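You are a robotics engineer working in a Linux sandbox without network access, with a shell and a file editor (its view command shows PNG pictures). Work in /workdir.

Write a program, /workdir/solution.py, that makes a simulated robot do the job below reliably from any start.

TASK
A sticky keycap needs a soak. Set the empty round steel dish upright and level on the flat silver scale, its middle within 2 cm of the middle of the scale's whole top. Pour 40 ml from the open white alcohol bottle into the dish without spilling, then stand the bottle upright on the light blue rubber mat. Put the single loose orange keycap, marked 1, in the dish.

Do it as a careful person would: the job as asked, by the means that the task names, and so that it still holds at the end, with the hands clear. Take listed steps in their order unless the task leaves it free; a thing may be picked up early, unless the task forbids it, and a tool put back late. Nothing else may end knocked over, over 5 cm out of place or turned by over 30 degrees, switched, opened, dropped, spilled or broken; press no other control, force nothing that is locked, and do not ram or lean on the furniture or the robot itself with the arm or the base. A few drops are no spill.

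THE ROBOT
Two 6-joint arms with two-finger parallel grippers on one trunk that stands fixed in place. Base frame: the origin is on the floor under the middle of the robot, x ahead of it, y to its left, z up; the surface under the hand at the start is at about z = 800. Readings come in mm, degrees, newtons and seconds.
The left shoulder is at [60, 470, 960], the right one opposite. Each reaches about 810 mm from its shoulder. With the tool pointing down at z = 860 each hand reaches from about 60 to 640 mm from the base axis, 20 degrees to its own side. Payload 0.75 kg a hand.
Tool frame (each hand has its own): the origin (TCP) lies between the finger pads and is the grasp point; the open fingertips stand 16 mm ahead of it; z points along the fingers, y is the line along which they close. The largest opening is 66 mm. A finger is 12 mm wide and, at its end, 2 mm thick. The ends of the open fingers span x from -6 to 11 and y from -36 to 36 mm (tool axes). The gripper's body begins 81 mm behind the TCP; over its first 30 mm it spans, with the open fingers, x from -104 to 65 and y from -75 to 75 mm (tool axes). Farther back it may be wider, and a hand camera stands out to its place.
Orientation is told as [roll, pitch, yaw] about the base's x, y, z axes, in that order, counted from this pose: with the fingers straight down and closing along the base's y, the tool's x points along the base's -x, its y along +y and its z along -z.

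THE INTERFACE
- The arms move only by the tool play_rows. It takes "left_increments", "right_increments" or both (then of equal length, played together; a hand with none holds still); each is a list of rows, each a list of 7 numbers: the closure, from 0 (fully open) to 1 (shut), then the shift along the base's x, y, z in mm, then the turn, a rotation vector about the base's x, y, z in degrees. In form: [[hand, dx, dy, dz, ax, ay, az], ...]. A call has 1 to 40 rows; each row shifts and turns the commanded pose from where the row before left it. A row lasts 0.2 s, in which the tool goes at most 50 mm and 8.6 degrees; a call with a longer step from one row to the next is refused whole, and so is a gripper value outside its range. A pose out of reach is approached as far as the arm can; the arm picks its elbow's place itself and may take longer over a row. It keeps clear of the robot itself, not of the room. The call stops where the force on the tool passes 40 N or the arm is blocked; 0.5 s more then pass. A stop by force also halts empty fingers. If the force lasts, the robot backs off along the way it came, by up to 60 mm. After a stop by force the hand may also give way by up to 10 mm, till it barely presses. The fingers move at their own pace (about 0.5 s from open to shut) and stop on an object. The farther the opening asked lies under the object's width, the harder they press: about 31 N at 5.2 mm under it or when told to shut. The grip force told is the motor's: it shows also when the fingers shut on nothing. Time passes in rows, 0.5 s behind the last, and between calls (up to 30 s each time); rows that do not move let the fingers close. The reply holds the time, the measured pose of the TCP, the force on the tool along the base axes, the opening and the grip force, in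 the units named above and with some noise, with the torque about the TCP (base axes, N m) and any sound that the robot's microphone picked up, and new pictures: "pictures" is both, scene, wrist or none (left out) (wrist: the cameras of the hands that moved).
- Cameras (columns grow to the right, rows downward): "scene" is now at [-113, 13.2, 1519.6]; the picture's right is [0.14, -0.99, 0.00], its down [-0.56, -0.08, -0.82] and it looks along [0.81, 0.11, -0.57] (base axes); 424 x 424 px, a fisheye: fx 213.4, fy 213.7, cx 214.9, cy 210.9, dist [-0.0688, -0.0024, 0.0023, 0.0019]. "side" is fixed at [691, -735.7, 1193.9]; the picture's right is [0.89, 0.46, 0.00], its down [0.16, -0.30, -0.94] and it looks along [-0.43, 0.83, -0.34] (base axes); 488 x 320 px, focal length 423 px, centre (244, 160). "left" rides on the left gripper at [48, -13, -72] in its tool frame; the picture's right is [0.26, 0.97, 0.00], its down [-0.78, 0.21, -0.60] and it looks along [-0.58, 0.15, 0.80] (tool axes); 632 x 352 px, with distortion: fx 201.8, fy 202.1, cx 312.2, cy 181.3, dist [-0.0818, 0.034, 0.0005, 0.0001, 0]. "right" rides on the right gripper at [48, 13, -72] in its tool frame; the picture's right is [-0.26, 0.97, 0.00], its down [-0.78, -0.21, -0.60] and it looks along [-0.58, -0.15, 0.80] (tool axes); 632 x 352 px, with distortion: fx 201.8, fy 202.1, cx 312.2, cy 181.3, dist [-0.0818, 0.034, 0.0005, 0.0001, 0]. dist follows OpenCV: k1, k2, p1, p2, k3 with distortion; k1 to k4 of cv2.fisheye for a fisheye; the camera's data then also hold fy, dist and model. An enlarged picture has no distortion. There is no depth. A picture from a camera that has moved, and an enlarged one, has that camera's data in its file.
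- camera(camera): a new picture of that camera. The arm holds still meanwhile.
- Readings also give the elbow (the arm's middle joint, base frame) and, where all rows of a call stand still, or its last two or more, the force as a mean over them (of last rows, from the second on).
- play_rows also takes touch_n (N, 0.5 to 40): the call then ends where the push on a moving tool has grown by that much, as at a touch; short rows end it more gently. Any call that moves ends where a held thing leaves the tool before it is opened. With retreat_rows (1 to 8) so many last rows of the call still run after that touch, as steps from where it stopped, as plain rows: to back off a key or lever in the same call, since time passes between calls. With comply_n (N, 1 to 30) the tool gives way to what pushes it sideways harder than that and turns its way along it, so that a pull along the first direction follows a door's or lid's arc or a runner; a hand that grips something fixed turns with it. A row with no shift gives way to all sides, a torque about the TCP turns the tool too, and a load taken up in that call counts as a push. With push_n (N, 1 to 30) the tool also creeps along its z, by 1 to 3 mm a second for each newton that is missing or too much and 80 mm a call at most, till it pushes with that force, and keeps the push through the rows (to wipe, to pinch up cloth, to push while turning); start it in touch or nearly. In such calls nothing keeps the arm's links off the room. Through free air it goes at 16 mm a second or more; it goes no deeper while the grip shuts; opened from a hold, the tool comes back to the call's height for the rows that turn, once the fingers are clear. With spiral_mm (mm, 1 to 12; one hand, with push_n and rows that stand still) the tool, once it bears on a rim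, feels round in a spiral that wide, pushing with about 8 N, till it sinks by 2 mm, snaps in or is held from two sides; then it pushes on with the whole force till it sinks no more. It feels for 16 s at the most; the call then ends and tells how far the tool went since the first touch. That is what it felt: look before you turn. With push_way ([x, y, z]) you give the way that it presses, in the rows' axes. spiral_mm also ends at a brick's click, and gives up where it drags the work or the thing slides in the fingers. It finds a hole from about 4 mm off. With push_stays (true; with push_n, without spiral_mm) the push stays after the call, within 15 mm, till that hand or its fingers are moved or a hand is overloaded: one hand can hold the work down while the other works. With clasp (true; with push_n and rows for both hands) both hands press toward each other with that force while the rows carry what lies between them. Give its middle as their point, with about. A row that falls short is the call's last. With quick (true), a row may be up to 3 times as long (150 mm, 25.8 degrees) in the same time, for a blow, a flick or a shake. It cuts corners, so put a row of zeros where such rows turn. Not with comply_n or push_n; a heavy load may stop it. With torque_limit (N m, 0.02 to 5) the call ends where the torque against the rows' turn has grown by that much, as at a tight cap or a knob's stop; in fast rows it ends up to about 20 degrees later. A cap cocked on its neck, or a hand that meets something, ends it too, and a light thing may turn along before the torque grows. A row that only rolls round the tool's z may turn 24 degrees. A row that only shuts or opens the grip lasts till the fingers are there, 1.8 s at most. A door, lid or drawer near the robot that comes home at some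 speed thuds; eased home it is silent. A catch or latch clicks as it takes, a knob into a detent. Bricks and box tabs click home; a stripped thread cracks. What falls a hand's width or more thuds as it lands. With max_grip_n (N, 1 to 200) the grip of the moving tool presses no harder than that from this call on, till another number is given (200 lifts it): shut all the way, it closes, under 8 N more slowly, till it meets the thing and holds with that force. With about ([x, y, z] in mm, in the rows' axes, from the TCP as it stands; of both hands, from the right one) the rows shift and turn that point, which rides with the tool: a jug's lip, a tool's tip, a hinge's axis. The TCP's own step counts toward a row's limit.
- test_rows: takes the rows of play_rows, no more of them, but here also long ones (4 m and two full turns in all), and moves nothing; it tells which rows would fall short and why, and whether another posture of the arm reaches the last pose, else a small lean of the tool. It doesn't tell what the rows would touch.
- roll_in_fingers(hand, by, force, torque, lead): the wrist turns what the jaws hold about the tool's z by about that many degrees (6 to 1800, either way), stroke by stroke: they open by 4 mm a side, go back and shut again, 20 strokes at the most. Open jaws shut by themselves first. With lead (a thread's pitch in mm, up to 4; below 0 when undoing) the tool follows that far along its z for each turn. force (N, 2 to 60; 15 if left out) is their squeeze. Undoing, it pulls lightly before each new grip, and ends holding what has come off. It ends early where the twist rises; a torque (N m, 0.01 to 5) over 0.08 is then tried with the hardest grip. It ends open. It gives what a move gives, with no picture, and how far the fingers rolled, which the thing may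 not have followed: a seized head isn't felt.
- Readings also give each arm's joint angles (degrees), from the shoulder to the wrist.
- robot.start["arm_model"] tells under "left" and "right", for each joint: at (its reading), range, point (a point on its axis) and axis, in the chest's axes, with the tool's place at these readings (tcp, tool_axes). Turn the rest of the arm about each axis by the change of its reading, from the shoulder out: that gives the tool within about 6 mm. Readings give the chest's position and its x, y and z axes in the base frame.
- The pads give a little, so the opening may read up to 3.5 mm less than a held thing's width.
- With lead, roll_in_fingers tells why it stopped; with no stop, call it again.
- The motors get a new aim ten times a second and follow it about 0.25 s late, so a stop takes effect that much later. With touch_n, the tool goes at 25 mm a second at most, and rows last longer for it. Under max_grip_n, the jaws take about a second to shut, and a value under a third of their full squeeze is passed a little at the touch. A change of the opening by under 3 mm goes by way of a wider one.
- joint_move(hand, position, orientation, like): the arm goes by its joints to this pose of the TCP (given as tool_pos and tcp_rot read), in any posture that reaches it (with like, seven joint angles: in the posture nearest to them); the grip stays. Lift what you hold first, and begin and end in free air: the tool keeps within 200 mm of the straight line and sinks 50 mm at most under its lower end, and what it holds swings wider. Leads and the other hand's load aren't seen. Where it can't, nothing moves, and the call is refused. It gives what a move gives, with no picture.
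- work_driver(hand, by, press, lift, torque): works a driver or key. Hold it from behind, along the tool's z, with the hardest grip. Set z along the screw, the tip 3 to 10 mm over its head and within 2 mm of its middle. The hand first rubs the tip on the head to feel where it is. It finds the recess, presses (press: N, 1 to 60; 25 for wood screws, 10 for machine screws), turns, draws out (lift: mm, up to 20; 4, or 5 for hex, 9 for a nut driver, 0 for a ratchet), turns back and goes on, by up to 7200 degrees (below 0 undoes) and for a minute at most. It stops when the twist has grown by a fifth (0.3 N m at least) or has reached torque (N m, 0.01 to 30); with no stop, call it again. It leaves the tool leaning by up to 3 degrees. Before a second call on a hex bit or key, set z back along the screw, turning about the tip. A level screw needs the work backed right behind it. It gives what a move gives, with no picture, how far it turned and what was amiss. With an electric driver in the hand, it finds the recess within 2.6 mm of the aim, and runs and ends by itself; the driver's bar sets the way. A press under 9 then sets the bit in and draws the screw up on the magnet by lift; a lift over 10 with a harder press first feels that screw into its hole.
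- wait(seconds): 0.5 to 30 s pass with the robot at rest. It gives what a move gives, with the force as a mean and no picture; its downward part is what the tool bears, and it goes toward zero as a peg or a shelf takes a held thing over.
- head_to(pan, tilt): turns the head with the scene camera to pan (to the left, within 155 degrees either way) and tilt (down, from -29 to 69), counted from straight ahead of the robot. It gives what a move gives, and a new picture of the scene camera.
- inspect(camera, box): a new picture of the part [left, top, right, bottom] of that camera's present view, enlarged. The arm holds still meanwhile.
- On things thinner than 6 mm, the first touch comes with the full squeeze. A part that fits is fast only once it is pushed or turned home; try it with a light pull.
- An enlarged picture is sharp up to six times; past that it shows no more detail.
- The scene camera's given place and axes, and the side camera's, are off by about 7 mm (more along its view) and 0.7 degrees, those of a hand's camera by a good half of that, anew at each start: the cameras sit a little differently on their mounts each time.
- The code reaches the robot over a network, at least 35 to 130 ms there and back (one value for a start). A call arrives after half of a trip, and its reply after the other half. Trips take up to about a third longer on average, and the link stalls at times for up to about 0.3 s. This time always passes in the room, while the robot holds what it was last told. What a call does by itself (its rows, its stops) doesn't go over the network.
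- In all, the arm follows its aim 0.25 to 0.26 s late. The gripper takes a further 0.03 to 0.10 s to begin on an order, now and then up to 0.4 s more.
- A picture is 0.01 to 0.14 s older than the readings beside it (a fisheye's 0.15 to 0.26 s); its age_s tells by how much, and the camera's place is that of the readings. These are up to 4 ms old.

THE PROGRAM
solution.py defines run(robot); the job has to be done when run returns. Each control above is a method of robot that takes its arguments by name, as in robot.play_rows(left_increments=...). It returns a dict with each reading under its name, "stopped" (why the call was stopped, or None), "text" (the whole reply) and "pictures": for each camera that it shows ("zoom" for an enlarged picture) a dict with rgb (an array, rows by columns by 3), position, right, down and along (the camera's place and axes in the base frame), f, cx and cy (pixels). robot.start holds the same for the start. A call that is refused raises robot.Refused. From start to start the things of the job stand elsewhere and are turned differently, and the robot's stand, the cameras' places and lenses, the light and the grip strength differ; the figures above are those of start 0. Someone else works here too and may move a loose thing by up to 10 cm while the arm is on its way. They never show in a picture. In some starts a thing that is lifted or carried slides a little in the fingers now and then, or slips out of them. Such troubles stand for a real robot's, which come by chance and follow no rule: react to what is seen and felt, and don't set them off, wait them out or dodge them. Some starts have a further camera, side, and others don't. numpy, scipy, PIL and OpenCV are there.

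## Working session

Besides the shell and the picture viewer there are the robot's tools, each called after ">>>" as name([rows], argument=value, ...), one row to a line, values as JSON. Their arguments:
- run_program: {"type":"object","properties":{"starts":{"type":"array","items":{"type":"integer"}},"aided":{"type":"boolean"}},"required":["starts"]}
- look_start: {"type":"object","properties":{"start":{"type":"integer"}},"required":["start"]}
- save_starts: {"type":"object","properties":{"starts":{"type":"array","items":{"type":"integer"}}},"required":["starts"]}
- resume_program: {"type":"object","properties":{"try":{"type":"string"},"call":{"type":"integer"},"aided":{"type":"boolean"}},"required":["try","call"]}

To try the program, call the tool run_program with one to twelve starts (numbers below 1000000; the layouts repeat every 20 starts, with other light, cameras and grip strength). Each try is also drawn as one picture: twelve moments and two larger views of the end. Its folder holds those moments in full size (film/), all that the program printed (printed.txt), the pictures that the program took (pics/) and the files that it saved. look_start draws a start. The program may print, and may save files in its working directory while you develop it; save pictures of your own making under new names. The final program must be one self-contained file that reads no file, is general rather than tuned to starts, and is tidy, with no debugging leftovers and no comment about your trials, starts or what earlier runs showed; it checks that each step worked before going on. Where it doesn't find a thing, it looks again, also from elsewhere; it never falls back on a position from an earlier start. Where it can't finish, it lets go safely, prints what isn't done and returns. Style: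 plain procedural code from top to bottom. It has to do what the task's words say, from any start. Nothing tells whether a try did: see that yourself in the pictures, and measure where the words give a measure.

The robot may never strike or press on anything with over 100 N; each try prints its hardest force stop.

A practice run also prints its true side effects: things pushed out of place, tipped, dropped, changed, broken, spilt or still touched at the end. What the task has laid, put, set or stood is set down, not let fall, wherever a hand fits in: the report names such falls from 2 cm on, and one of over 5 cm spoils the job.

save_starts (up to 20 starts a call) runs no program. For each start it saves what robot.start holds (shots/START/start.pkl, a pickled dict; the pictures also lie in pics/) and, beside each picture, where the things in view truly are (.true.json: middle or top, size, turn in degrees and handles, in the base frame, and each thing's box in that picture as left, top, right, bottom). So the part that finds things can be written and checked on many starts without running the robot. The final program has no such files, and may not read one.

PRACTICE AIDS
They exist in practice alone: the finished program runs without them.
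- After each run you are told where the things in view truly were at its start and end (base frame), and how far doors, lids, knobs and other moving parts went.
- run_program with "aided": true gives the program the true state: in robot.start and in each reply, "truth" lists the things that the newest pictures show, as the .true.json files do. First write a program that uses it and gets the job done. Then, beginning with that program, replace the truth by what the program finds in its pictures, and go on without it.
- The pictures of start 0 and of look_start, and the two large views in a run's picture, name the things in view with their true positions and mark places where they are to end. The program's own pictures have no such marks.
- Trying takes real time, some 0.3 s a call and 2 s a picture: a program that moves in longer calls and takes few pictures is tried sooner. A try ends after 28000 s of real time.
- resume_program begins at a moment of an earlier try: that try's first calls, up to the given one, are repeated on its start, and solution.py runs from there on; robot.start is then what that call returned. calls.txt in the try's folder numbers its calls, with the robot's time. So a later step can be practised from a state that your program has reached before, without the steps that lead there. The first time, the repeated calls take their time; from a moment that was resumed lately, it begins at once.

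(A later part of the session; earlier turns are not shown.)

View /workdir/dev/o.png

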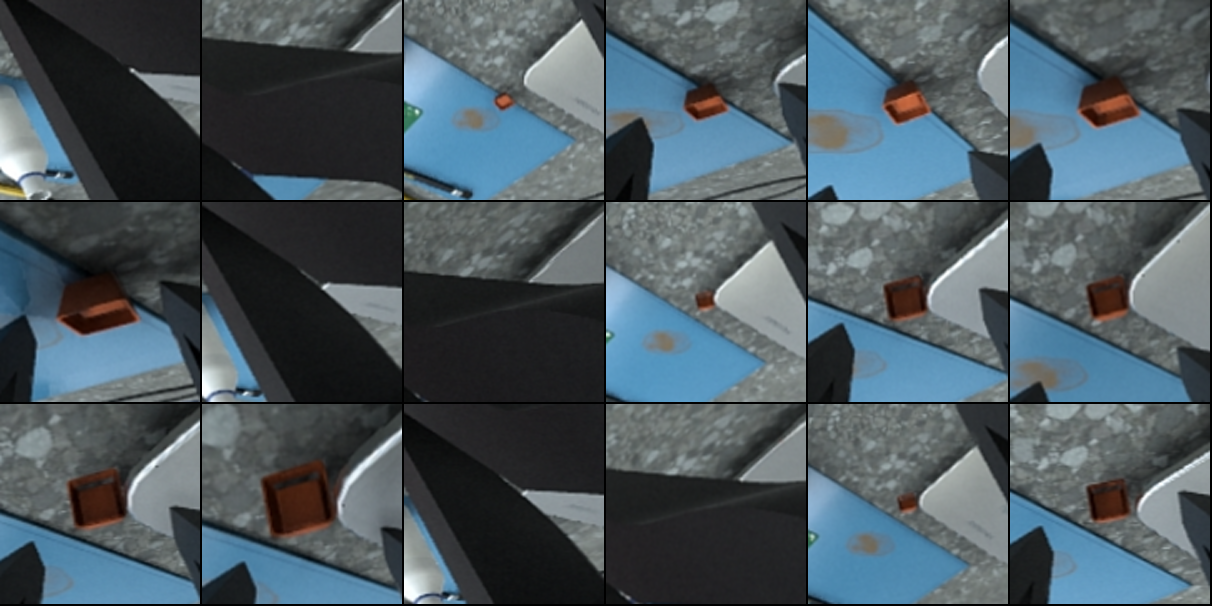

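```bash
cd /workdir && wc -l src/*.py && cat src/a_head.py
```

```text
  331 src/a_head.py
  239 src/b_find.py
  210 src/c_arm.py
  418 src/d_job.py
   15 src/z_debug.py
 1213 total
"""Soak a keycap: dish on the scale, 40 ml of alcohol into it, bottle on the mat, keycap in the dish.

The head camera maps the bench. The hand cameras find their own true places on that map by the
bench's speckles, which corrects the arms' readings. The scale's display meters the pour.
Lengths are in mm and angles in degrees. A pose is a 4 x 4 matrix in the base frame.
"""
import contextlib
import itertools
import time
from types import SimpleNamespace

import cv2
import numpy as np
from scipy.ndimage import map_coordinates
from scipy.optimize import least_squares
from scipy.spatial.transform import Rotation

STEPS = ["set the dish on the scale", "pour 40 ml", "stand the bottle on the mat", "put the keycap in the dish"]
GRAMS_TO_POUR = 40 * 0.786  # isopropyl alcohol
GRAMS_A_DEGREE = 4.7  # what leaves the bottle as it tips further

BENCH = 800.0
SCALE_TOP = BENCH + 18
SCALE_SIZE = (217.0, 167.8)
DISPLAY_AT, DISPLAY_SIZE, DIGITS_AT = -85.5, (24.0, 61.0), -83.5
DIGIT_SHAPES = [
    "  .++.     ..+.     .++.     ..+.       .+.   .++++.    ..+.   .++++++.   .++.     .++.  ",
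    " .#++#+   .+##.    +#++#+   +#++#+     .##+   +#++++   .+++#+  .+#####.  +#++#+   +#++#+ ",
    " ++. +#.  +++#.   .++. +#. .++  +#.    +##+   #+       +#. ++      .+#. .#+  +#. .#+ .+#.",
    ".#+  +#.  . +#.    ..  +#.  .   +#.   +++#+  .#+..    .#+          .#.   #+  +#. .#+  +#.",
    ".#+  .#.    +#.       .##     .+#+   .#..#+  .#####.  .#++++.     .#+    .#++#+  .#+  +#+",
    ".#+  .#+    +#.      .##.     +##.   ++ .#+  .++++##. .##++##.    +#.    .####+   +#++##+",
    ".#+  +#.    +#.     .##.      ..+#. +#...#+.      +#+ .#+  +#+   .#+    .#+  +#.  .++++#+",
    ".#+  +#.    +#.    .#+.    ...  +#+ +######+  .   .#+ .#+  .#+   +#+    .#+  .#+      +#.",
    " +#..##    .+#+.  .##+.... .#+..+#+ ....+#+. .#+..+#.  +#..+#.   +#.    .#+  +#+  ++..## ",
    " .####.  .+#####+ .######+  +####+.     .#+   +####+   .####+    ##.     +##+#+.  +####. ",
    "  .++.    .......  .......   .++.        ..    .++.     ..+.     ..       .++.     .+..  ",
]
MAT_TOP = BENCH + 3
CARRY_HEIGHT = BENCH + 60
DISH_RADIUS, DISH_HEIGHT, DISH_FLOOR, DISH_FLARE = 35.3, 30.0, 3.0, 15.0
BOTTLE_HEIGHT, BOTTLE_WAIST, BOTTLE_RADIUS, NECK_RADIUS = 128.0, 65.0, 25.0, 11.0
RING_HEIGHT, RING_RADIUS = 111.0, 12.8
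BOTTLE_PROFILE = [(6, 25), (88, 25), (96, 23), (109, 13.8), (113, 11), (127, 11)]
KEY_FOOT, KEY_TOP, KEY_HEIGHT = 9.0, 6.5, 9.0
FINGER_OUTLINE = [(14.3, 45.8, -10), (9.1, 34.4, 16), (9.1, 33, 16), (-0.7, 33, 16), (-10.6, 35.4, -14)]

SIDE = {"left": 1, "right": -1}
UPPER_ARM, FOREARM, HAND_LENGTH, UPPER_ARM_LEAN = 305.8, 300.0, 200.0, 11.23
JOINT_RANGE = np.array([[-175, -104, 2, -175, 2, -175], [175, 70, 178, 175, 126, 175]])
JOINT_PLAY = np.array([0.1, 1.1, 0.35, 0.05, 0.05, 0.05])
FULL_OPENING, FINGER_MIDDLE, FINGER_END = 66.0, 3.0, 16.0
FAST, STEADY, SLOW = 36.0, 20.0, 8.0  # mm a row

# For each thing: the distances at which the hand looks on its way, its opening then, and the bounds of a good grip.
GRIPS = {
    "dish": SimpleNamespace(stages=(90, 35, 0), wide=26, least=1.2, most=9),
    "bottle": SimpleNamespace(stages=(130, 65, 0), wide=FULL_OPENING, least=36, most=54),
    "keycap": SimpleNamespace(stages=(80, 30, 0), wide=40, least=6, most=24),
}

MAP_BOX = (170.0, -540.0, 790.0, 580.0)
MAP_STEP = 0.8
UP = np.array([0.0, 0.0, 1.0])
FINGERS_DOWN = np.diag([-1.0, 1.0, -1.0])


# ---------------------------------------------------------------- geometry

def turn(vector):
    """The matrix of a rotation vector."""
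    return cv2.Rodrigues(np.radians(np.asarray(vector, float)))[0]


def turn_vector(matrix):
    return Rotation.from_matrix(matrix).as_rotvec(degrees=True)


def unit(vector):
    return vector / np.linalg.norm(vector, axis=-1, keepdims=True)


def heading(angle):
    """The level direction at this angle from the base's x."""
    angle = np.radians(angle)
    return np.stack([np.cos(angle), np.sin(angle), 0 * angle], -1)


def bearing(vector):
    return np.degrees(np.arctan2(vector[1], vector[0]))


def at(point, height):
    return np.array([point[0], point[1], height], float)


def apart(a, b):
    """The level distance of two points."""
    return float(np.hypot(a[0] - b[0], a[1] - b[1]))


def pose_of(place, axes=np.eye(3)):
    pose = np.eye(4)
    pose[:3, :3], pose[:3, 3] = axes, place
    return pose


def moved(pose, shift):
    return pose_of(pose[:3, 3] + shift, pose[:3, :3])


def backed(pose, distance):
    return moved(pose, -distance * pose[:3, 2])


def step_between(start, end):
    """The shift and the turn that lead from one pose to another."""
    return np.r_[end[:3, 3] - start[:3, 3], turn_vector(end[:3, :3] @ start[:3, :3].T)]


def aim(azimuth, lean, roll=0):
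    """The tool's axes: rolled about the vertical, then leant so that the fingers point toward azimuth."""
    return turn(UP * azimuth) @ turn([0, -lean, 0]) @ turn(UP * roll) @ FINGERS_DOWN


def lattice(*axes):
    return np.array(list(itertools.product(*axes)), float)


def climb(score, start, span, rounds=4, count=7):
    """The best values near start, by ever finer lattices; score rates many at once."""
    best, span = np.asarray(start, float), np.asarray(span, float)
    for _ in range(rounds):
        tries = best + lattice(*[np.linspace(-s, s, count) for s in span])
        scores = score(tries)
        best, span = tries[np.argmax(scores)], span * 2.4 / (count - 1)
    return best, float(scores.max())


# ---------------------------------------------------------------- cameras

def view_of(picture):
    axes = np.array([picture["right"], picture["down"], picture["along"]], float).T
    return dict(rgb=picture["rgb"].astype(np.float32), place=np.array(picture["position"], float),
                axes=Rotation.from_matrix(axes).as_matrix(), model=picture.get("model"), dist=picture.get("dist"),
                f=np.array([picture["f"], picture.get("fy", picture["f"])]),
                centre=np.array([picture["cx"], picture["cy"]]) - 0.5)


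def shifted(view, error):
    """The view with its camera shifted by error[:3] and turned by error[3:]."""
    return dict(view, place=view["place"] + error[:3], axes=turn(error[3:]) @ view["axes"])


def project(view, points):
    local = (np.asarray(points, float) - view["place"]) @ view["axes"]
    xy = local[..., :2] / np.maximum(local[..., 2:], 1e-3)
    k = view["dist"]
    if view["model"] == "fisheye":
        r = np.linalg.norm(xy, axis=-1, keepdims=True) + 1e-9
        t = np.arctan(r)
        xy = xy * t * (1 + k[0] * t ** 2 + k[1] * t ** 4 + k[2] * t ** 6 + k[3] * t ** 8) / r
    elif view["model"] == "radial":
        x, y = np.clip(xy[..., 0], -4, 4), np.clip(xy[..., 1], -4, 4)
        rr = x * x + y * y
        gain = 1 + k[0] * rr + k[1] * rr ** 2 + k[4] * rr ** 3
        xy = np.stack([x * gain + 2 * k[2] * x * y + k[3] * (rr + 2 * x * x),
                       y * gain + 2 * k[3] * x * y + k[2] * (rr + 2 * y * y)], -1)
    return xy * view["f"] + view["centre"]


def rays(view, pixels):
    xy = (np.asarray(pixels, float) - view["centre"]) / view["f"]
    if view["model"] == "radial":
        xy = cv2.undistortPointsIter(xy.reshape(-1, 1, 2), np.eye(3), np.array(view["dist"], float), None, None,
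                                     (cv2.TERM_CRITERIA_COUNT, 15, 0)).reshape(xy.shape)
    return np.concatenate([xy, np.ones_like(xy[..., :1])], -1) @ view["axes"].T


def on_level(view, directions, height):
    """Where rays of this view meet a level plane."""
    return view["place"] + directions * (height - view["place"][2]) / np.minimum(directions[..., 2:], -1e-3)


def sample(image, pixels):
    return map_coordinates(image, [pixels[..., 1], pixels[..., 0]], order=1)


def inside(view, pixels):
    """How many pixels these places lie within the picture's border."""
    rows, columns = view["rgb"].shape[:2]
    return np.minimum(pixels, [columns - 1, rows - 1] - pixels).min(-1)


def paint(views, points):
    """The colours that the views show at a 2-D array of points; black where none sees them."""
    total, weights = np.zeros(points.shape, np.float32), np.zeros(points.shape[:2], np.float32)
    for view in views:
        pixels = project(view, points).astype(np.float32)
        weight = np.clip(inside(view, pixels), 0, 30).astype(np.float32)
        total += cv2.remap(view["rgb"], pixels, None, cv2.INTER_LINEAR) * weight[..., None]
        weights += weight
    return total / np.maximum(weights, 1e-6)[..., None]


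def from_above(views, height, box=MAP_BOX, step=MAP_STEP):
    """A level plane as seen from above (rows along x, columns along y), and each pixel's place."""
    x, y = np.meshgrid(np.arange(box[0], box[2], step), np.arange(box[1], box[3], step), indexing="ij")
    points = np.dstack([x, y, np.full_like(x, height)])
    return paint(views, points), points


def around(point, reach):
    return point[0] - reach, point[1] - reach, point[0] + reach, point[1] + reach


def blur(image, sigma):
    return cv2.GaussianBlur(image, (0, 0), sigma)


def correlate(image, kernel):
    return cv2.filter2D(image, -1, kernel, borderType=cv2.BORDER_CONSTANT)


def brightness(rgb):
    return np.log(rgb.mean(-1) + 8)


def slopes(image, sigma):
    image = blur(image, sigma)
    return cv2.Sobel(image, cv2.CV_32F, 1, 0) / 8, cv2.Sobel(image, cv2.CV_32F, 0, 1) / 8


def edge_field(rgb, sigma):
    """Edges of either sign as a complex field: twice their angle, and a strength of up to 1."""
    gx, gy = slopes(np.log(rgb + 8), sigma)
    field = ((gx + 1j * gy) ** 2).mean(-1)
    return field / (np.abs(field) + (0.02 / sigma) ** 2)


def outline_score(field, pixels):
    """How well lines (..., points, 2) lie on edges of their own direction, from -1 to 1."""
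    along = np.gradient(pixels, axis=-2)
    along = along[..., 0] + 1j * along[..., 1]
    return -(sample(field, pixels) * np.conj(along) ** 2 / (np.abs(along) ** 2 + 1e-9)).real.mean(-1)


def best_view(views, point):
    return max(views, key=lambda view: inside(view, project(view, point)))


# ---------------------------------------------------------------- where the cameras truly are

def speckles(grey):
    level = np.log(grey + 8)
    return blur(level, 0.7) - blur(level, 4)


def expected_picture(view, bench_map):
    """The mapped bench top as this view should show it."""
    rows, columns = view["rgb"].shape[:2]
    coarse = np.dstack(np.meshgrid(np.arange(columns // 2), np.arange(rows // 2))) * 2 + 0.5
    directions = cv2.resize(rays(view, coarse), (2 * columns, 2 * rows))
    cells = (on_level(view, directions, BENCH)[..., 1::-1] - MAP_BOX[1::-1]) / MAP_STEP
    fine = cv2.remap(bench_map, cells.astype(np.float32), None, cv2.INTER_LINEAR)
    return cv2.resize(fine, (columns, rows), interpolation=cv2.INTER_AREA)


def match_patches(expected, seen, reach, half, least):
    """Pairs of pixels where a patch of the expected picture is found in the seen one."""
    pattern, padded = speckles(expected), np.pad(speckles(seen), reach)
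    pairs = []
    for y in range(half, seen.shape[0] - half - 1, 14):
        for x in range(half, seen.shape[1] - half - 1, 14):
            window = np.s_[y - half:y + half + 1, x - half:x + half + 1]
            if expected[window].min() < 5 or pattern[window].std() < 0.012:
                continue
            area = padded[y - half:y + half + 1 + 2 * reach, x - half:x + half + 1 + 2 * reach]
            fit = cv2.matchTemplate(area, pattern[window], cv2.TM_CCOEFF_NORMED)
            _, peak, _, (i, j) = cv2.minMaxLoc(fit)
            if peak > least and 0 < i < 2 * reach and 0 < j < 2 * reach:
                dx = (fit[j, i - 1] - fit[j, i + 1]) / (2 * (fit[j, i - 1] + fit[j, i + 1] - 2 * peak) - 1e-9)
                dy = (fit[j - 1, i] - fit[j + 1, i]) / (2 * (fit[j - 1, i] + fit[j + 1, i] - 2 * peak) - 1e-9)
                pairs.append((x, y, x + i - reach + dx, y + j - reach + dy))
    return np.array(pairs).reshape(-1, 4)


def locate_view(view, bench_map):
    """The view with its camera where the bench's speckles put it, or None."""
    error, seen = np.zeros(6), view["rgb"].mean(-1)
    for reach, half, least in [(45, 12, 0.45), (7, 10, 0.55), (3, 10, 0.6)]:
        guess = shifted(view, error)
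        pairs = match_patches(expected_picture(guess, bench_map), seen, reach, half, least)
        if len(pairs) < 12:
            return None
        points, pixels = on_level(guess, rays(guess, pairs[:, :2]), BENCH), pairs[:, 2:]
        flat = rays(dict(view, axes=np.eye(3)), pixels)[:, :2]
        homography, agree = cv2.findHomography(points[:, :2], flat, cv2.RANSAC, 0.012 if reach > 7 else 0.006,
                                               maxIters=5000)
        if homography is None:
            return None
        points, pixels = points[agree[:, 0] > 0], pixels[agree[:, 0] > 0]
        error = least_squares(lambda e: np.r_[(project(shifted(view, e), points) - pixels).ravel(),
                                              e[:3] / 60, e[3:] / 15], error, loss="soft_l1", f_scale=0.5).x
    misses = np.linalg.norm(project(shifted(view, error), points) - pixels, axis=1)
    plausible = np.linalg.norm(error[:3]) < 70 and np.linalg.norm(error[3:]) < 14
    return shifted(view, error) if plausible and (misses < 0.8).sum() >= 25 else None


def mount_shift(views):
    """How far a hand camera sits from its given place, by the open fingers' outlines.

    The views are in the tool's frame. Also gives the fit's quality, from 0 to 1.
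    """
    corners = np.array(FINGER_OUTLINE)
    line = np.vstack([np.linspace(corners[i], corners[i + 1], n + 2)[1:-1] for i, n in [(0, 20), (2, 10), (3, 20)]])
    shift = np.zeros(3)
    for sigma, span, count in [(3.0, 16, 17), (1.5, 3, 9), (0.8, 0.8, 7)]:
        levels = [blur(brightness(view["rgb"]), sigma) for view in views]

        def score(tries):
            total = 0
            for (view, level), side in itertools.product(zip(views, levels), (1, -1)):
                pixels = project(view, line * [1, side, 1] - tries[:, None])
                outward = unit(np.gradient(pixels, axis=1))[..., ::-1] * [-side, side] * sigma
                step = sample(level, pixels + outward) - sample(level, pixels - outward)
                total = total + np.tanh(step / 0.6).mean(1)
            return total / (2 * len(views))

        shift, quality = climb(score, shift, [span] * 3, 1, count)
    return shift, quality
```

```bash
cd /workdir && cat src/b_find.py
```

```text
# ---------------------------------------------------------------- finding the things

def scale_points(scale, local):
    """Points given on the scale's top (x away from its display, y to the left) in the base frame."""
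    local = np.asarray(local, float)
    return at(scale, SCALE_TOP) + local[..., :1] * heading(scale[2]) + local[..., 1:2] * heading(scale[2] + 90)


def on_scale(scale, place):
    local = (at(place, 0) - at(scale, 0)) @ turn(UP * scale[2])
    return bool(np.all(np.abs(local[:2]) < np.array(SCALE_SIZE) / 2))


def find_scale(views):
    """The scale's middle and heading (x, y, angle): a bright slab with a dark display at one end."""
    step = 3.0
    rgb, points = from_above(views, SCALE_TOP, step=step)
    level = np.clip(brightness(rgb) - np.median(brightness(rgb[rgb.any(-1)])), 0, 0.6) / 0.6
    level *= rgb.min(-1) > 0.68 * rgb.max(-1)
    x, y = np.mgrid[-50:51, -50:51] * step
    found = (0, None)
    for angle in range(0, 360, 5):
        along, across = np.tensordot([heading(angle)[:2], heading(angle + 90)[:2]], [x, y], 1)
        beyond = np.maximum(abs(along) - SCALE_SIZE[0] / 2, abs(across) - SCALE_SIZE[1] / 2)
        display = (abs(along - DISPLAY_AT) < DISPLAY_SIZE[0] / 2) & (abs(across) < DISPLAY_SIZE[1] / 2)
        slab, border = (beyond < 0) & (beyond > -15), (beyond > 0) & (beyond < 12)
        kernel = slab / slab.sum() - border / border.sum() - 0.15 * display / display.sum()
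        _, score, _, (j, i) = cv2.minMaxLoc(correlate(level, kernel))
        if score > found[0]:
            found = (score, np.r_[points[i, j, :2], angle])
    return found[1] if found[0] > 0.4 else None


def fit_scale(views, scale, loose):
    """Refines the scale by its edges. With loose, its known size also tells the camera's error."""
    places, outward = [], []
    for axis, side in itertools.product((0, 1), (1, -1)):
        out = side * np.eye(2)[axis]
        for t in np.arange(-SCALE_SIZE[1 - axis] / 2 + 22, SCALE_SIZE[1 - axis] / 2 - 20, 4):
            places.append(out * SCALE_SIZE[axis] / 2 + t * np.eye(2)[1 - axis])
            outward.append(out)
    places, outward = np.array(places), np.array(outward)
    values = np.r_[scale, np.zeros(6)]
    for reach in (14, 4, 2):
        offsets = np.arange(-reach, reach, 0.25)
        points = scale_points(values[:3], places[:, None] + outward[:, None] * offsets[:, None])
        grey = paint([shifted(view, values[3:]) for view in views], points).mean(-1)
        fall = -np.gradient(cv2.GaussianBlur(grey, (9, 1), 2), axis=1)
        edges = points[np.arange(len(places)), fall.argmax(1)]
        directions = (edges - views[0]["place"] - values[3:6]) @ turn(values[6:])

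        def misses(v):
            seen = on_level(shifted(views[0], v[3:]), directions @ turn(v[6:]).T, SCALE_TOP)
            normals = scale_points(v[:3], outward) - at(v, SCALE_TOP)
            miss = ((seen - scale_points(v[:3], places)) * normals).sum(1)
            return np.r_[miss, v[3:] / ([1, 1, 7, 0.7, 0.7, 0.1] if loose else 1e-4)]

        fit = least_squares(misses, values, loss="cauchy", f_scale=reach / 6)
        values = fit.x
    good = np.mean(np.abs(fit.fun[:len(places)]) < 1) > 0.55
    return (values[:3], values[3:]) if good else (None, None)


def find_dish(views, floor, box=MAP_BOX, least=0.55):
    """The middle of the foot of the dish, standing upright at this height, or None."""
    rgb, points = from_above(views, floor + DISH_HEIGHT, box, 1.0)
    field = edge_field(rgb, 1.0)
    y, x = np.mgrid[-40:41, -40:41]
    sectors = []
    for middle in range(0, 360, 60):
        band = np.exp(-(np.hypot(x, y) - DISH_RADIUS) ** 2 / 2) * (np.cos(np.arctan2(y, x) - np.radians(middle)) > 0.86)
        kernel = band * np.exp(2j * np.arctan2(y, x)) / band.sum()
        sectors.append(correlate(field.real, kernel.real) + correlate(field.imag, kernel.imag))
    colourless = (rgb.min(-1) > 0.6 * rgb.max(-1)).astype(np.float32)
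    score = np.sort(sectors, axis=0)[1:4].mean(0) * cv2.blur(colourless, (45, 45))
    _, quality, _, (j, i) = cv2.minMaxLoc(score)
    rim = heading(np.arange(0, 360, 3))[:, 1::-1] * DISH_RADIUS
    (dj, di), _ = climb(lambda tries: outline_score(field, tries[:, None] + rim + [j, i]), [0, 0], [1.5, 1.5], 2)
    DEBUG.update(dish=round(quality, 2), last=round(quality, 2))  #DBG
    return at(points[i, j] + [di, dj, 0], floor) if quality > least else None


def blueness(rgb):
    return (rgb[..., 2] - rgb[..., :2].mean(-1)) / (rgb.sum(-1) + 30)


def bottle_scores(view, feet, axes, sigma):
    """Rates poses of the bottle by its outline, mouth, foot and blue ring."""
    field, blue = edge_field(view["rgb"], sigma), blur(blueness(view["rgb"]), sigma)
    heights = np.arange(BOTTLE_PROFILE[0][0], BOTTLE_PROFILE[-1][0], 3.0)
    radii = np.interp(heights, *np.transpose(BOTTLE_PROFILE))
    arc, circle = heading(np.linspace(-70, 70, 13)).T[:2], heading(np.arange(0, 360, 15)).T[:2]
    feet, axes = feet[:, None], axes[:, None]
    rise = ((view["place"] - feet) * axes).sum(-1)
    toward = view["place"] - feet - rise[..., None] * axes
    distance, toward = np.linalg.norm(toward, axis=-1), unit(toward)
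    across = np.cross(axes, toward)

    def pixels(*values):
        height, radius, cos, sin = (np.asarray(value)[..., None] for value in values)
        return project(view, feet + height * axes + radius * (cos * toward + sin * across))

    cos = np.clip((radii + np.gradient(radii, heights) * (rise - heights)) / distance, -0.8, 0.8)
    sides = sum(outline_score(field, pixels(heights, radii, cos, s * np.sqrt(1 - cos ** 2))) for s in (1, -1))
    mouth = outline_score(field, pixels(BOTTLE_HEIGHT, NECK_RADIUS - 1, *circle))
    foot = outline_score(field, pixels(1.5, BOTTLE_RADIUS - 1, *arc))
    ring, neck, slope = (sample(blue, pixels(RING_HEIGHT + rise, radius, *arc))
                         for rise, radius in [(0, RING_RADIUS), (7, NECK_RADIUS), (-7, RING_RADIUS + 3.5)])
    return 0.25 * sides + 0.1 * (mouth + foot) + 0.4 * np.tanh((ring - np.maximum(neck, slope)) / 0.1).mean(-1)


def fit_bottle(views, pose, spans):
    """The bottle's pose near a guess, and the fit's quality.

    Spans bound the search: three shifts of its ring, and its leans toward x and y, all in its own axes.
    """
    leads, ring = np.zeros((1, 5)), pose[:3] @ [0, 0, RING_HEIGHT, 1]
    stages = [(2, [99, 99, 99, 0, 0]), (2, [2, 2, 2, 99, 99]), (1, 1), (1, 1), (0.5, 0.5)]
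    for step, limits in stages:
        counts = np.round(np.minimum(spans, limits) / step)
        steps = step * lattice(*[np.arange(-count, count + 1) for count in counts])
        tries = np.unique((leads[:, None] + steps).reshape(-1, 5), axis=0)
        axes = unit(np.c_[np.radians(tries[:, 3:]), np.ones(len(tries))]) @ pose[:3, :3].T
        feet = ring + tries[:, :3] @ pose[:3, :3].T - RING_HEIGHT * axes
        sigmas = [max(0.8, 0.5 * step * view["f"][0] / np.linalg.norm(ring - view["place"])) for view in views]
        scores = np.mean([bottle_scores(view, feet, axes, sigma) for view, sigma in zip(views, sigmas)], axis=0)
        leads = tries[np.argsort(-scores)[:16]]
    return pose_of(feet[scores.argmax()], pose[:3, :3] @ turn([-leads[0, 4], leads[0, 3], 0])), scores.max()


def find_bottle(views, floor, box=MAP_BOX):
    """The foot of the upright bottle, or None. Thin blue lines are tried as its ring."""
    rgb, points = from_above(views, floor + RING_HEIGHT, box)
    lines = cv2.morphologyEx(blur(blueness(rgb), 0.8), cv2.MORPH_TOPHAT, np.ones((9, 9), np.uint8))
    y, x = np.mgrid[-24:25, -24:25] * MAP_STEP
    band = np.exp(-(np.hypot(x, y) - RING_RADIUS) ** 2 / 4)
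    rings = correlate(lines, band / band.sum())
    fits = []
    for _ in range(5):
        _, _, _, (j, i) = cv2.minMaxLoc(rings)
        cv2.circle(rings, (j, i), 30, 0, -1)
        fits.append(fit_bottle([best_view(views, points[i, j])], pose_of(at(points[i, j], floor)), [6, 6, 0, 0, 0]))
    pose, quality = max(fits, key=lambda fit: fit[1])
    DEBUG.update(bottle=[round(float(f[1]), 2) for f in fits])  #DBG
    return pose[:3, 3] if quality > 0.45 else None


def orangeness(rgb):
    red, green, blue = np.moveaxis(rgb, -1, 0)
    return np.minimum(red - 1.15 * green, 2.5 * (green - blue)) / (red + 20)


def fit_keycap(view, middle):
    """The keycap's foot and heading near a guess, and how well its shape fits the orange patch."""
    centre = project(view, middle + UP * KEY_HEIGHT / 2)
    half = int(24 * view["f"][0] / np.linalg.norm(view["place"] - middle)) + 6
    patch = np.clip(orangeness(cv2.getRectSubPix(view["rgb"], (2 * half + 1,) * 2, tuple(centre))) / 0.3, 0, 1)
    patch = cv2.morphologyEx(cv2.resize(patch, None, fx=2, fy=2), cv2.MORPH_CLOSE, np.ones((half // 3 | 1,) * 2))

    def score(tries):
        scores = []
        for x, y, angle in tries:
            corners = heading(angle + np.arange(45, 360, 90)) * np.sqrt(2)
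            solid = np.vstack([corners * KEY_FOOT, corners * KEY_TOP + UP * KEY_HEIGHT]) + [x, y, middle[2]]
            pixels = (project(view, solid) - centre + half) * 2 + 0.5
            shape = cv2.fillConvexPoly(np.zeros_like(patch), cv2.convexHull(np.int32(pixels * 16)), 1, shift=4)
            scores.append(np.minimum(shape, patch).sum() / (np.maximum(shape, patch).sum() + 1e-6))
        return np.array(scores)

    (x, y, angle), quality = climb(score, [middle[0], middle[1], 0], [6, 6, 40])
    return np.array([x, y, middle[2], angle]), quality


def find_keycap(views, floor, box=MAP_BOX):
    """The foot and heading (x, y, z, angle) of the lone orange keycap, or None."""
    rgb, points = from_above(views, floor + KEY_HEIGHT / 2, box)
    mask = cv2.morphologyEx(np.uint8(orangeness(blur(rgb, 0.8)) > 0.15), cv2.MORPH_CLOSE, np.ones((5, 5)))
    count, labels, stats, _ = cv2.connectedComponentsWithStats(mask)
    fits = []
    for label in range(1, count):
        if 120 < stats[label, cv2.CC_STAT_AREA] * MAP_STEP ** 2 < 900:
            middle = points[labels == label].mean(0)
            fits.append(fit_keycap(best_view(views, middle), at(middle, floor)))
    DEBUG.update(keycap=[round(float(f[1]), 2) for f in fits], last=[round(float(f[1]), 2) for f in fits])  #DBG
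    keycap, quality = max(fits, key=lambda fit: fit[1], default=(None, 0))
    return keycap if quality > 0.55 else None


def keycap_in_dish(views, dish):
    """Whether a reddish patch lies within the rim; the liquid dulls the keycap's orange."""
    rgb, points = from_above(views, dish[2] + DISH_HEIGHT, around(dish, DISH_RADIUS))
    red, green, _ = blur(rgb, 1.0)[np.linalg.norm((points - dish)[..., :2], axis=-1) < DISH_RADIUS - 2].T
    redness = (red - green) / (red + green + 20)
    LOG("redness", [int((redness > np.median(redness) + t).sum() * MAP_STEP ** 2) for t in (0.03, 0.06, 0.1)])  #DBG
    return (redness > np.median(redness) + 0.06).sum() * MAP_STEP ** 2 > 60


def mat_room(views):
    """Places on the light blue mat, and how much bare mat lies around each."""
    step = 2.0
    rgb, points = from_above(views, MAT_TOP, step=step)
    rgb = blur(rgb, 0.8)
    rgb = rgb / np.median(rgb[rgb.min(-1) > 5], axis=0)
    red, green, blue = np.moveaxis(rgb, -1, 0)
    mask = np.uint8((blue > 1.3 * red) & (green > 1.15 * red) & (blue > 1.05 * green) & (blue > 1.1))
    count, labels, stats, _ = cv2.connectedComponentsWithStats(mask)
    if count < 2 or stats[1:, cv2.CC_STAT_AREA].max() * step ** 2 < 15000:
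        return None
    mat = np.uint8(labels == 1 + stats[1:, cv2.CC_STAT_AREA].argmax())
    room = cv2.distanceTransform(cv2.morphologyEx(mat, cv2.MORPH_CLOSE, np.ones((3, 3))), cv2.DIST_L2, 5) * step
    DEBUG.update(mat=room)  #DBG
    return points[room > 0], room[room > 0]


def on_mat(mat, foot):
    outline = cv2.boxPoints(cv2.minAreaRect(np.float32(mat[0][:, :2])))
    return cv2.pointPolygonTest(outline, (float(foot[0]), float(foot[1])), True) > BOTTLE_RADIUS - 5


def digit_cell(view, scale, middle, size):
    """The darkness of the display around the place of one digit."""
    x, y = np.meshgrid(np.arange(21, -22, -1) * size / 2, np.arange(17, -18, -1) * size / 2, indexing="ij")
    return -blur(brightness(paint([view], scale_points(scale, np.dstack([x + DIGITS_AT, y + middle])))), 1.0)


def read_display(view, scale):
    """The grams that the scale shows, or None."""
    ink = np.float32([[" .+#".index(mark) for mark in row] for row in DIGIT_SHAPES])
    shapes = [cv2.resize(ink[:, 9 * digit:9 * digit + 8], (24, 33)) for digit in range(10)]
    for size, middles in [(0.9, [20.5, 9.6, -1.3]), (1, [16.3, 4.3]), (1, [10.3])]:
        cells = [digit_cell(view, scale, middle, size) for middle in middles]
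        fits = np.array([[cv2.matchTemplate(cell, shape, cv2.TM_CCOEFF_NORMED).max() for shape in shapes]
                         for cell in cells])
        DEBUG.update(fits=np.sort(fits, axis=1)[:, -2:])  #DBG
        if fits.max(1).min() > 0.8:
            return int("".join(map(str, fits.argmax(1))))
    return None
```

```bash
cd /workdir && cat src/c_arm.py
```

```text
# ---------------------------------------------------------------- the arms

def shoulder(hand):
    return np.array([60.0, 470.0 * SIDE[hand], 960.0])


def joints_at(hand, pose):
    """The six joint angles for a pose of the tool, with the elbow up."""
    reach = backed(pose, HAND_LENGTH)[:3, 3] - shoulder(hand)
    span, slope = np.linalg.norm(reach), bearing([reach[2], np.hypot(reach[0], reach[1])])
    upper, fore = (slope + sign * np.degrees(np.arccos(np.clip((a * a + span * span - b * b) / (2 * a * span), -1, 1)))
                   for sign, a, b in [(-1, UPPER_ARM, FOREARM), (1, FOREARM, UPPER_ARM)])
    wrist = Rotation.from_matrix((turn(UP * bearing(reach)) @ turn([0, fore, 0])).T @ pose[:3, :3])
    pitch = upper - UPPER_ARM_LEAN
    return np.r_[bearing(reach), pitch, fore - pitch, wrist.as_euler("ZYZ", degrees=True)]


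def pose_at(hand, joints):
    upper, fore = (turn(UP * joints[0]) @ turn([0, joints[1] + angle, 0]) for angle in (UPPER_ARM_LEAN, joints[2]))
    axes = fore @ Rotation.from_euler("ZYZ", joints[3:], degrees=True).as_matrix()
    return pose_of(shoulder(hand) + (UPPER_ARM * upper + FOREARM * fore + HAND_LENGTH * axes)[:, 2], axes)


def joint_room(hand, poses):
    """The least angle that a joint has to spare along these poses; the elbow must stay bent."""
    joints = np.array([joints_at(hand, pose) for pose in poses])
    return min((joints - JOINT_RANGE[0] - [0, 0, 20, 0, 0, 0]).min(), (JOINT_RANGE[1] - joints).min())


def read_pose(reply, hand):
    axes = Rotation.from_euler("xyz", reply[hand + "_tcp_rot"], degrees=True).as_matrix() @ FINGERS_DOWN
    return pose_of(reply[hand + "_tool_pos"], axes)


def true_pose(bot, hand):
    arm = bot.arms[hand]
    return moved(read_pose(bot.reply, hand) @ arm.twist, arm.offset)


def correct(bot, hand, pose):
    """Takes this pose as the tool's true one."""
    arm, read = bot.arms[hand], read_pose(bot.reply, hand)
    arm.offset = pose[:3, 3] - read[:3, 3]
    arm.twist = pose_of(np.zeros(3), read[:3, :3].T @ pose[:3, :3])


def opening(bot, hand):
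    return bot.reply[hand + "_gripper_width"]


def eased(start, end, pace):
    """Shares of the way, one a row, that begin and end gently."""
    step = step_between(start, end)
    count = int(1.6 * max(np.linalg.norm(step[:3]), 5 * np.linalg.norm(step[3:])) / pace) + 2
    return (1 - np.cos(np.pi * np.arange(1, count + 1) / count)) / 2


def line(start, end, pace):
    step = step_between(start, end)
    return [pose_of(start[:3, 3] + share * step[:3], turn(share * step[3:]) @ start[:3, :3])
            for share in eased(start, end, pace)]


def play(bot, hand, steps, **options):
    rows = [[bot.arms[hand].closure, *map(float, step)] for step in steps]
    for first in range(0, len(rows), 40):
        bot.reply = bot.robot.play_rows(**{hand + "_increments": rows[first:first + 40]}, **options)
        if bot.reply["stopped"]:
            raise RuntimeError(f"the {hand} arm was stopped: {bot.reply['stopped']}")


def follow(bot, hand, path):
    """Moves the tool through true poses. A joint that changes its way is led on through its play."""
    arm = bot.arms[hand]
    last = read_pose(bot.reply, hand)
    joints, first_slack, steps = joints_at(hand, last), arm.slack, []
    for pose in path:
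        ahead = joints_at(hand, moved(pose, -arm.offset) @ arm.twist.T)
        arm.slack = np.clip(arm.slack + 5 * (ahead - joints), -JOINT_PLAY, JOINT_PLAY)
        command = pose_at(hand, ahead + arm.slack - first_slack)
        step = step_between(last, command)
        parts = int(max(np.linalg.norm(step[:3]) / 48, np.linalg.norm(step[3:]) / 8.4)) + 1
        steps += [step / parts] * parts
        joints, last = ahead, command
    before = joints_at(hand, read_pose(bot.reply, hand))  #DBG
    play(bot, hand, steps + [np.zeros(6)])
    if not hasattr(arm, "cmd"): arm.cmd = read_pose(bot.robot.start, hand)  #DBG
    for step in steps: arm.cmd = pose_of(arm.cmd[:3, 3] + step[:3], turn(step[3:]) @ arm.cmd[:3, :3])  #DBG
    SAVE("move", hand=hand, before=before, cmd=joints_at(hand, arm.cmd), got=joints_at(hand, read_pose(bot.reply, hand)), want=joints, slack=arm.slack, width=opening(bot, hand), rows=len(steps))  #DBG
    LOG(hand, "t", bot.reply["time"], "rows", len(steps), "to", path[-1][:3, 3], "miss", step_between(path[-1], true_pose(bot, hand)), "F", np.array(bot.reply[hand + "_wrist_force"]), "j", joints.round(), "w", opening(bot, hand), repr(bot.reply["text"][-400:]) if "short" in bot.reply["text"] else "")  #DBG
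    if np.linalg.norm(true_pose(bot, hand)[:3, 3] - path[-1][:3, 3]) > 45:
        raise RuntimeError(f"the {hand} arm fell short")


def go(bot, hand, pose, pace=STEADY, within=np.inf):
    """Moves the tool straight to a pose, and corrects it till it is within so many mm."""
    for _ in range(5):
        follow(bot, hand, line(true_pose(bot, hand), pose, pace))
        if np.linalg.norm(true_pose(bot, hand)[:3, 3] - pose[:3, 3]) < within:
            break


def raised(hand, pose):
    """The pose lifted above all things, and drawn toward the shoulder as far as the arm's length asks."""
    pose = moved(pose, UP * max(0, BENCH + 200 - pose[2, 3]))
    reach = backed(pose, HAND_LENGTH)[:3, 3] - shoulder(hand)
    excess = np.hypot(reach[0], reach[1]) - np.sqrt(max(0, 570 ** 2 - reach[2] ** 2))
    return moved(pose, -max(0, excess) * heading(bearing(reach)))


def swing(bot, hand, pose):
    """Moves the empty hand to a pose: up, over all things by its joints, and down."""
    start = true_pose(bot, hand)
    high = [raised(hand, end) for end in (start, pose)]
    first, second = (joints_at(hand, end) for end in high)
    over = [pose_at(hand, first + share * (second - first)) for share in eased(*high, FAST)]
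    LOG("swing lowest", min((p[:3] @ np.array([[0, 0, 16, 1], [0, 75, -80, 1], [0, -75, -80, 1], [65, 0, -72, 1], [-104, 0, -88, 1]]).T)[2].min() for p in over), "room", joint_room(hand, line(start, high[0], FAST) + line(high[1], pose, FAST)))  #DBG
    follow(bot, hand, line(start, high[0], FAST) + over + line(high[1], pose, FAST))


def park(bot, hand):
    swing(bot, hand, pose_of([250, 480 * SIDE[hand], 1120], FINGERS_DOWN))


def set_fingers(bot, hand, width, **options):
    bot.arms[hand].closure = float(np.clip(1 - width / FULL_OPENING, 0, 1))
    play(bot, hand, np.zeros((3, 6)), **options)
    LOG(hand, "fingers", width, opening(bot, hand), bot.reply[hand + "_gripper_force"])  #DBG


# ---------------------------------------------------------------- looking

def carried(view, pose):
    return dict(view, place=pose[:3, :3] @ view["place"] + pose[:3, 3], axes=pose[:3, :3] @ view["axes"])


def in_tool_frame(bot, hand, picture):
    view = carried(view_of(picture), np.linalg.inv(read_pose(bot.reply, hand)))
    return dict(view, place=view["place"] + bot.arms[hand].mount)


def hand_view(bot, hand):
    """A new view of the hand's camera, in the tool's frame."""
    play(bot, hand, np.zeros((1, 6)), pictures="wrist")
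    bot.truth = bot.reply.get("truth", [])  #DBG
    return in_tool_frame(bot, hand, bot.reply["pictures"][hand])


def look(bot, hand):
    """A new view of the hand's camera. Where it shows enough of the bench, it corrects the arm's reading."""
    own = hand_view(bot, hand)
    arm = bot.arms[hand]  #DBG
    located = locate_view(carried(own, true_pose(bot, hand)), bot.bench_map)
    before = true_pose(bot, hand)  #DBG
    if located is not None:
        axes = located["axes"] @ own["axes"].T
        correct(bot, hand, pose_of(located["place"] - axes @ own["place"], axes))
    LOG(hand, "look", "LOST" if located is None else step_between(before, true_pose(bot, hand)), "offset", arm.offset, turn_vector(arm.twist[:3, :3]))  #DBG
    SAVE("look", hand=hand, view=carried(own, true_pose(bot, hand)), pose=true_pose(bot, hand), truth=bot.truth, found=located is not None, read=read_pose(bot.reply, hand))  #DBG
    return carried(own, true_pose(bot, hand))


def enlarge(bot, camera, view, point, half):
    """An enlarged picture of a camera, so many pixels of its view around a point."""
    u, v = np.clip(project(view, point), half, np.array(view["rgb"].shape[1::-1]) - half).astype(int).tolist()
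    reply = bot.robot.inspect(camera=camera, box=[u - half, v - half, u + half, v + half])
    bot.truth = reply.get("truth", [])  #DBG
    return reply["pictures"]["zoom"]


def close_look(bot, hand, point, reach):
    """An enlarged view of the hand's camera, so many mm around a point."""
    view = look(bot, hand)
    half = int(np.clip(reach * view["f"][0] / np.linalg.norm(point - view["place"]), 30, 170))
    return carried(in_tool_frame(bot, hand, enlarge(bot, hand, view, point, half)), true_pose(bot, hand))


def head_view(bot, point, half):
    return shifted(view_of(enlarge(bot, "scene", bot.scene, point, half)), bot.head_error)


def bench_views(bot):
    return [head_view(bot, [x, y, BENCH], 36) for x in (300, 560) for y in range(-440, 441, 220)]


def survey(bot):
    """Parks the arms, learns how the cameras sit and maps the bench."""
    for hand, arm in bot.arms.items():
        views = [hand_view(bot, hand)]
        park(bot, hand)
        shift, quality = mount_shift(views + [hand_view(bot, hand)])
        if quality > 0.35:
            arm.mount += shift
        LOG(hand, "mount", shift, quality)  #DBG
    for pan, tilt in [(0, 52), (10, 45), (-10, 58)]:
        bot.reply = bot.robot.head_to(pan=pan, tilt=tilt)
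        bot.scene = view_of(bot.reply["pictures"]["scene"])
        views = bench_views(bot)
        scale = find_scale(views)
        scale, error = (None, None) if scale is None else fit_scale(views, scale, True)
        if scale is not None:
            bot.scale, bot.head_error, bot.views = scale, error, [shifted(view, error) for view in views]
            bot.bench_map = from_above(bot.views, BENCH)[0].mean(-1)
            LOG("scale", scale, error)  #DBG
            bot.base_truth = bot.reply.get("truth", [])  #DBG
            SAVE("survey", views=bot.views, scale=scale, truth=bot.base_truth)  #DBG
            return
    raise RuntimeError("the scale was not found")
```

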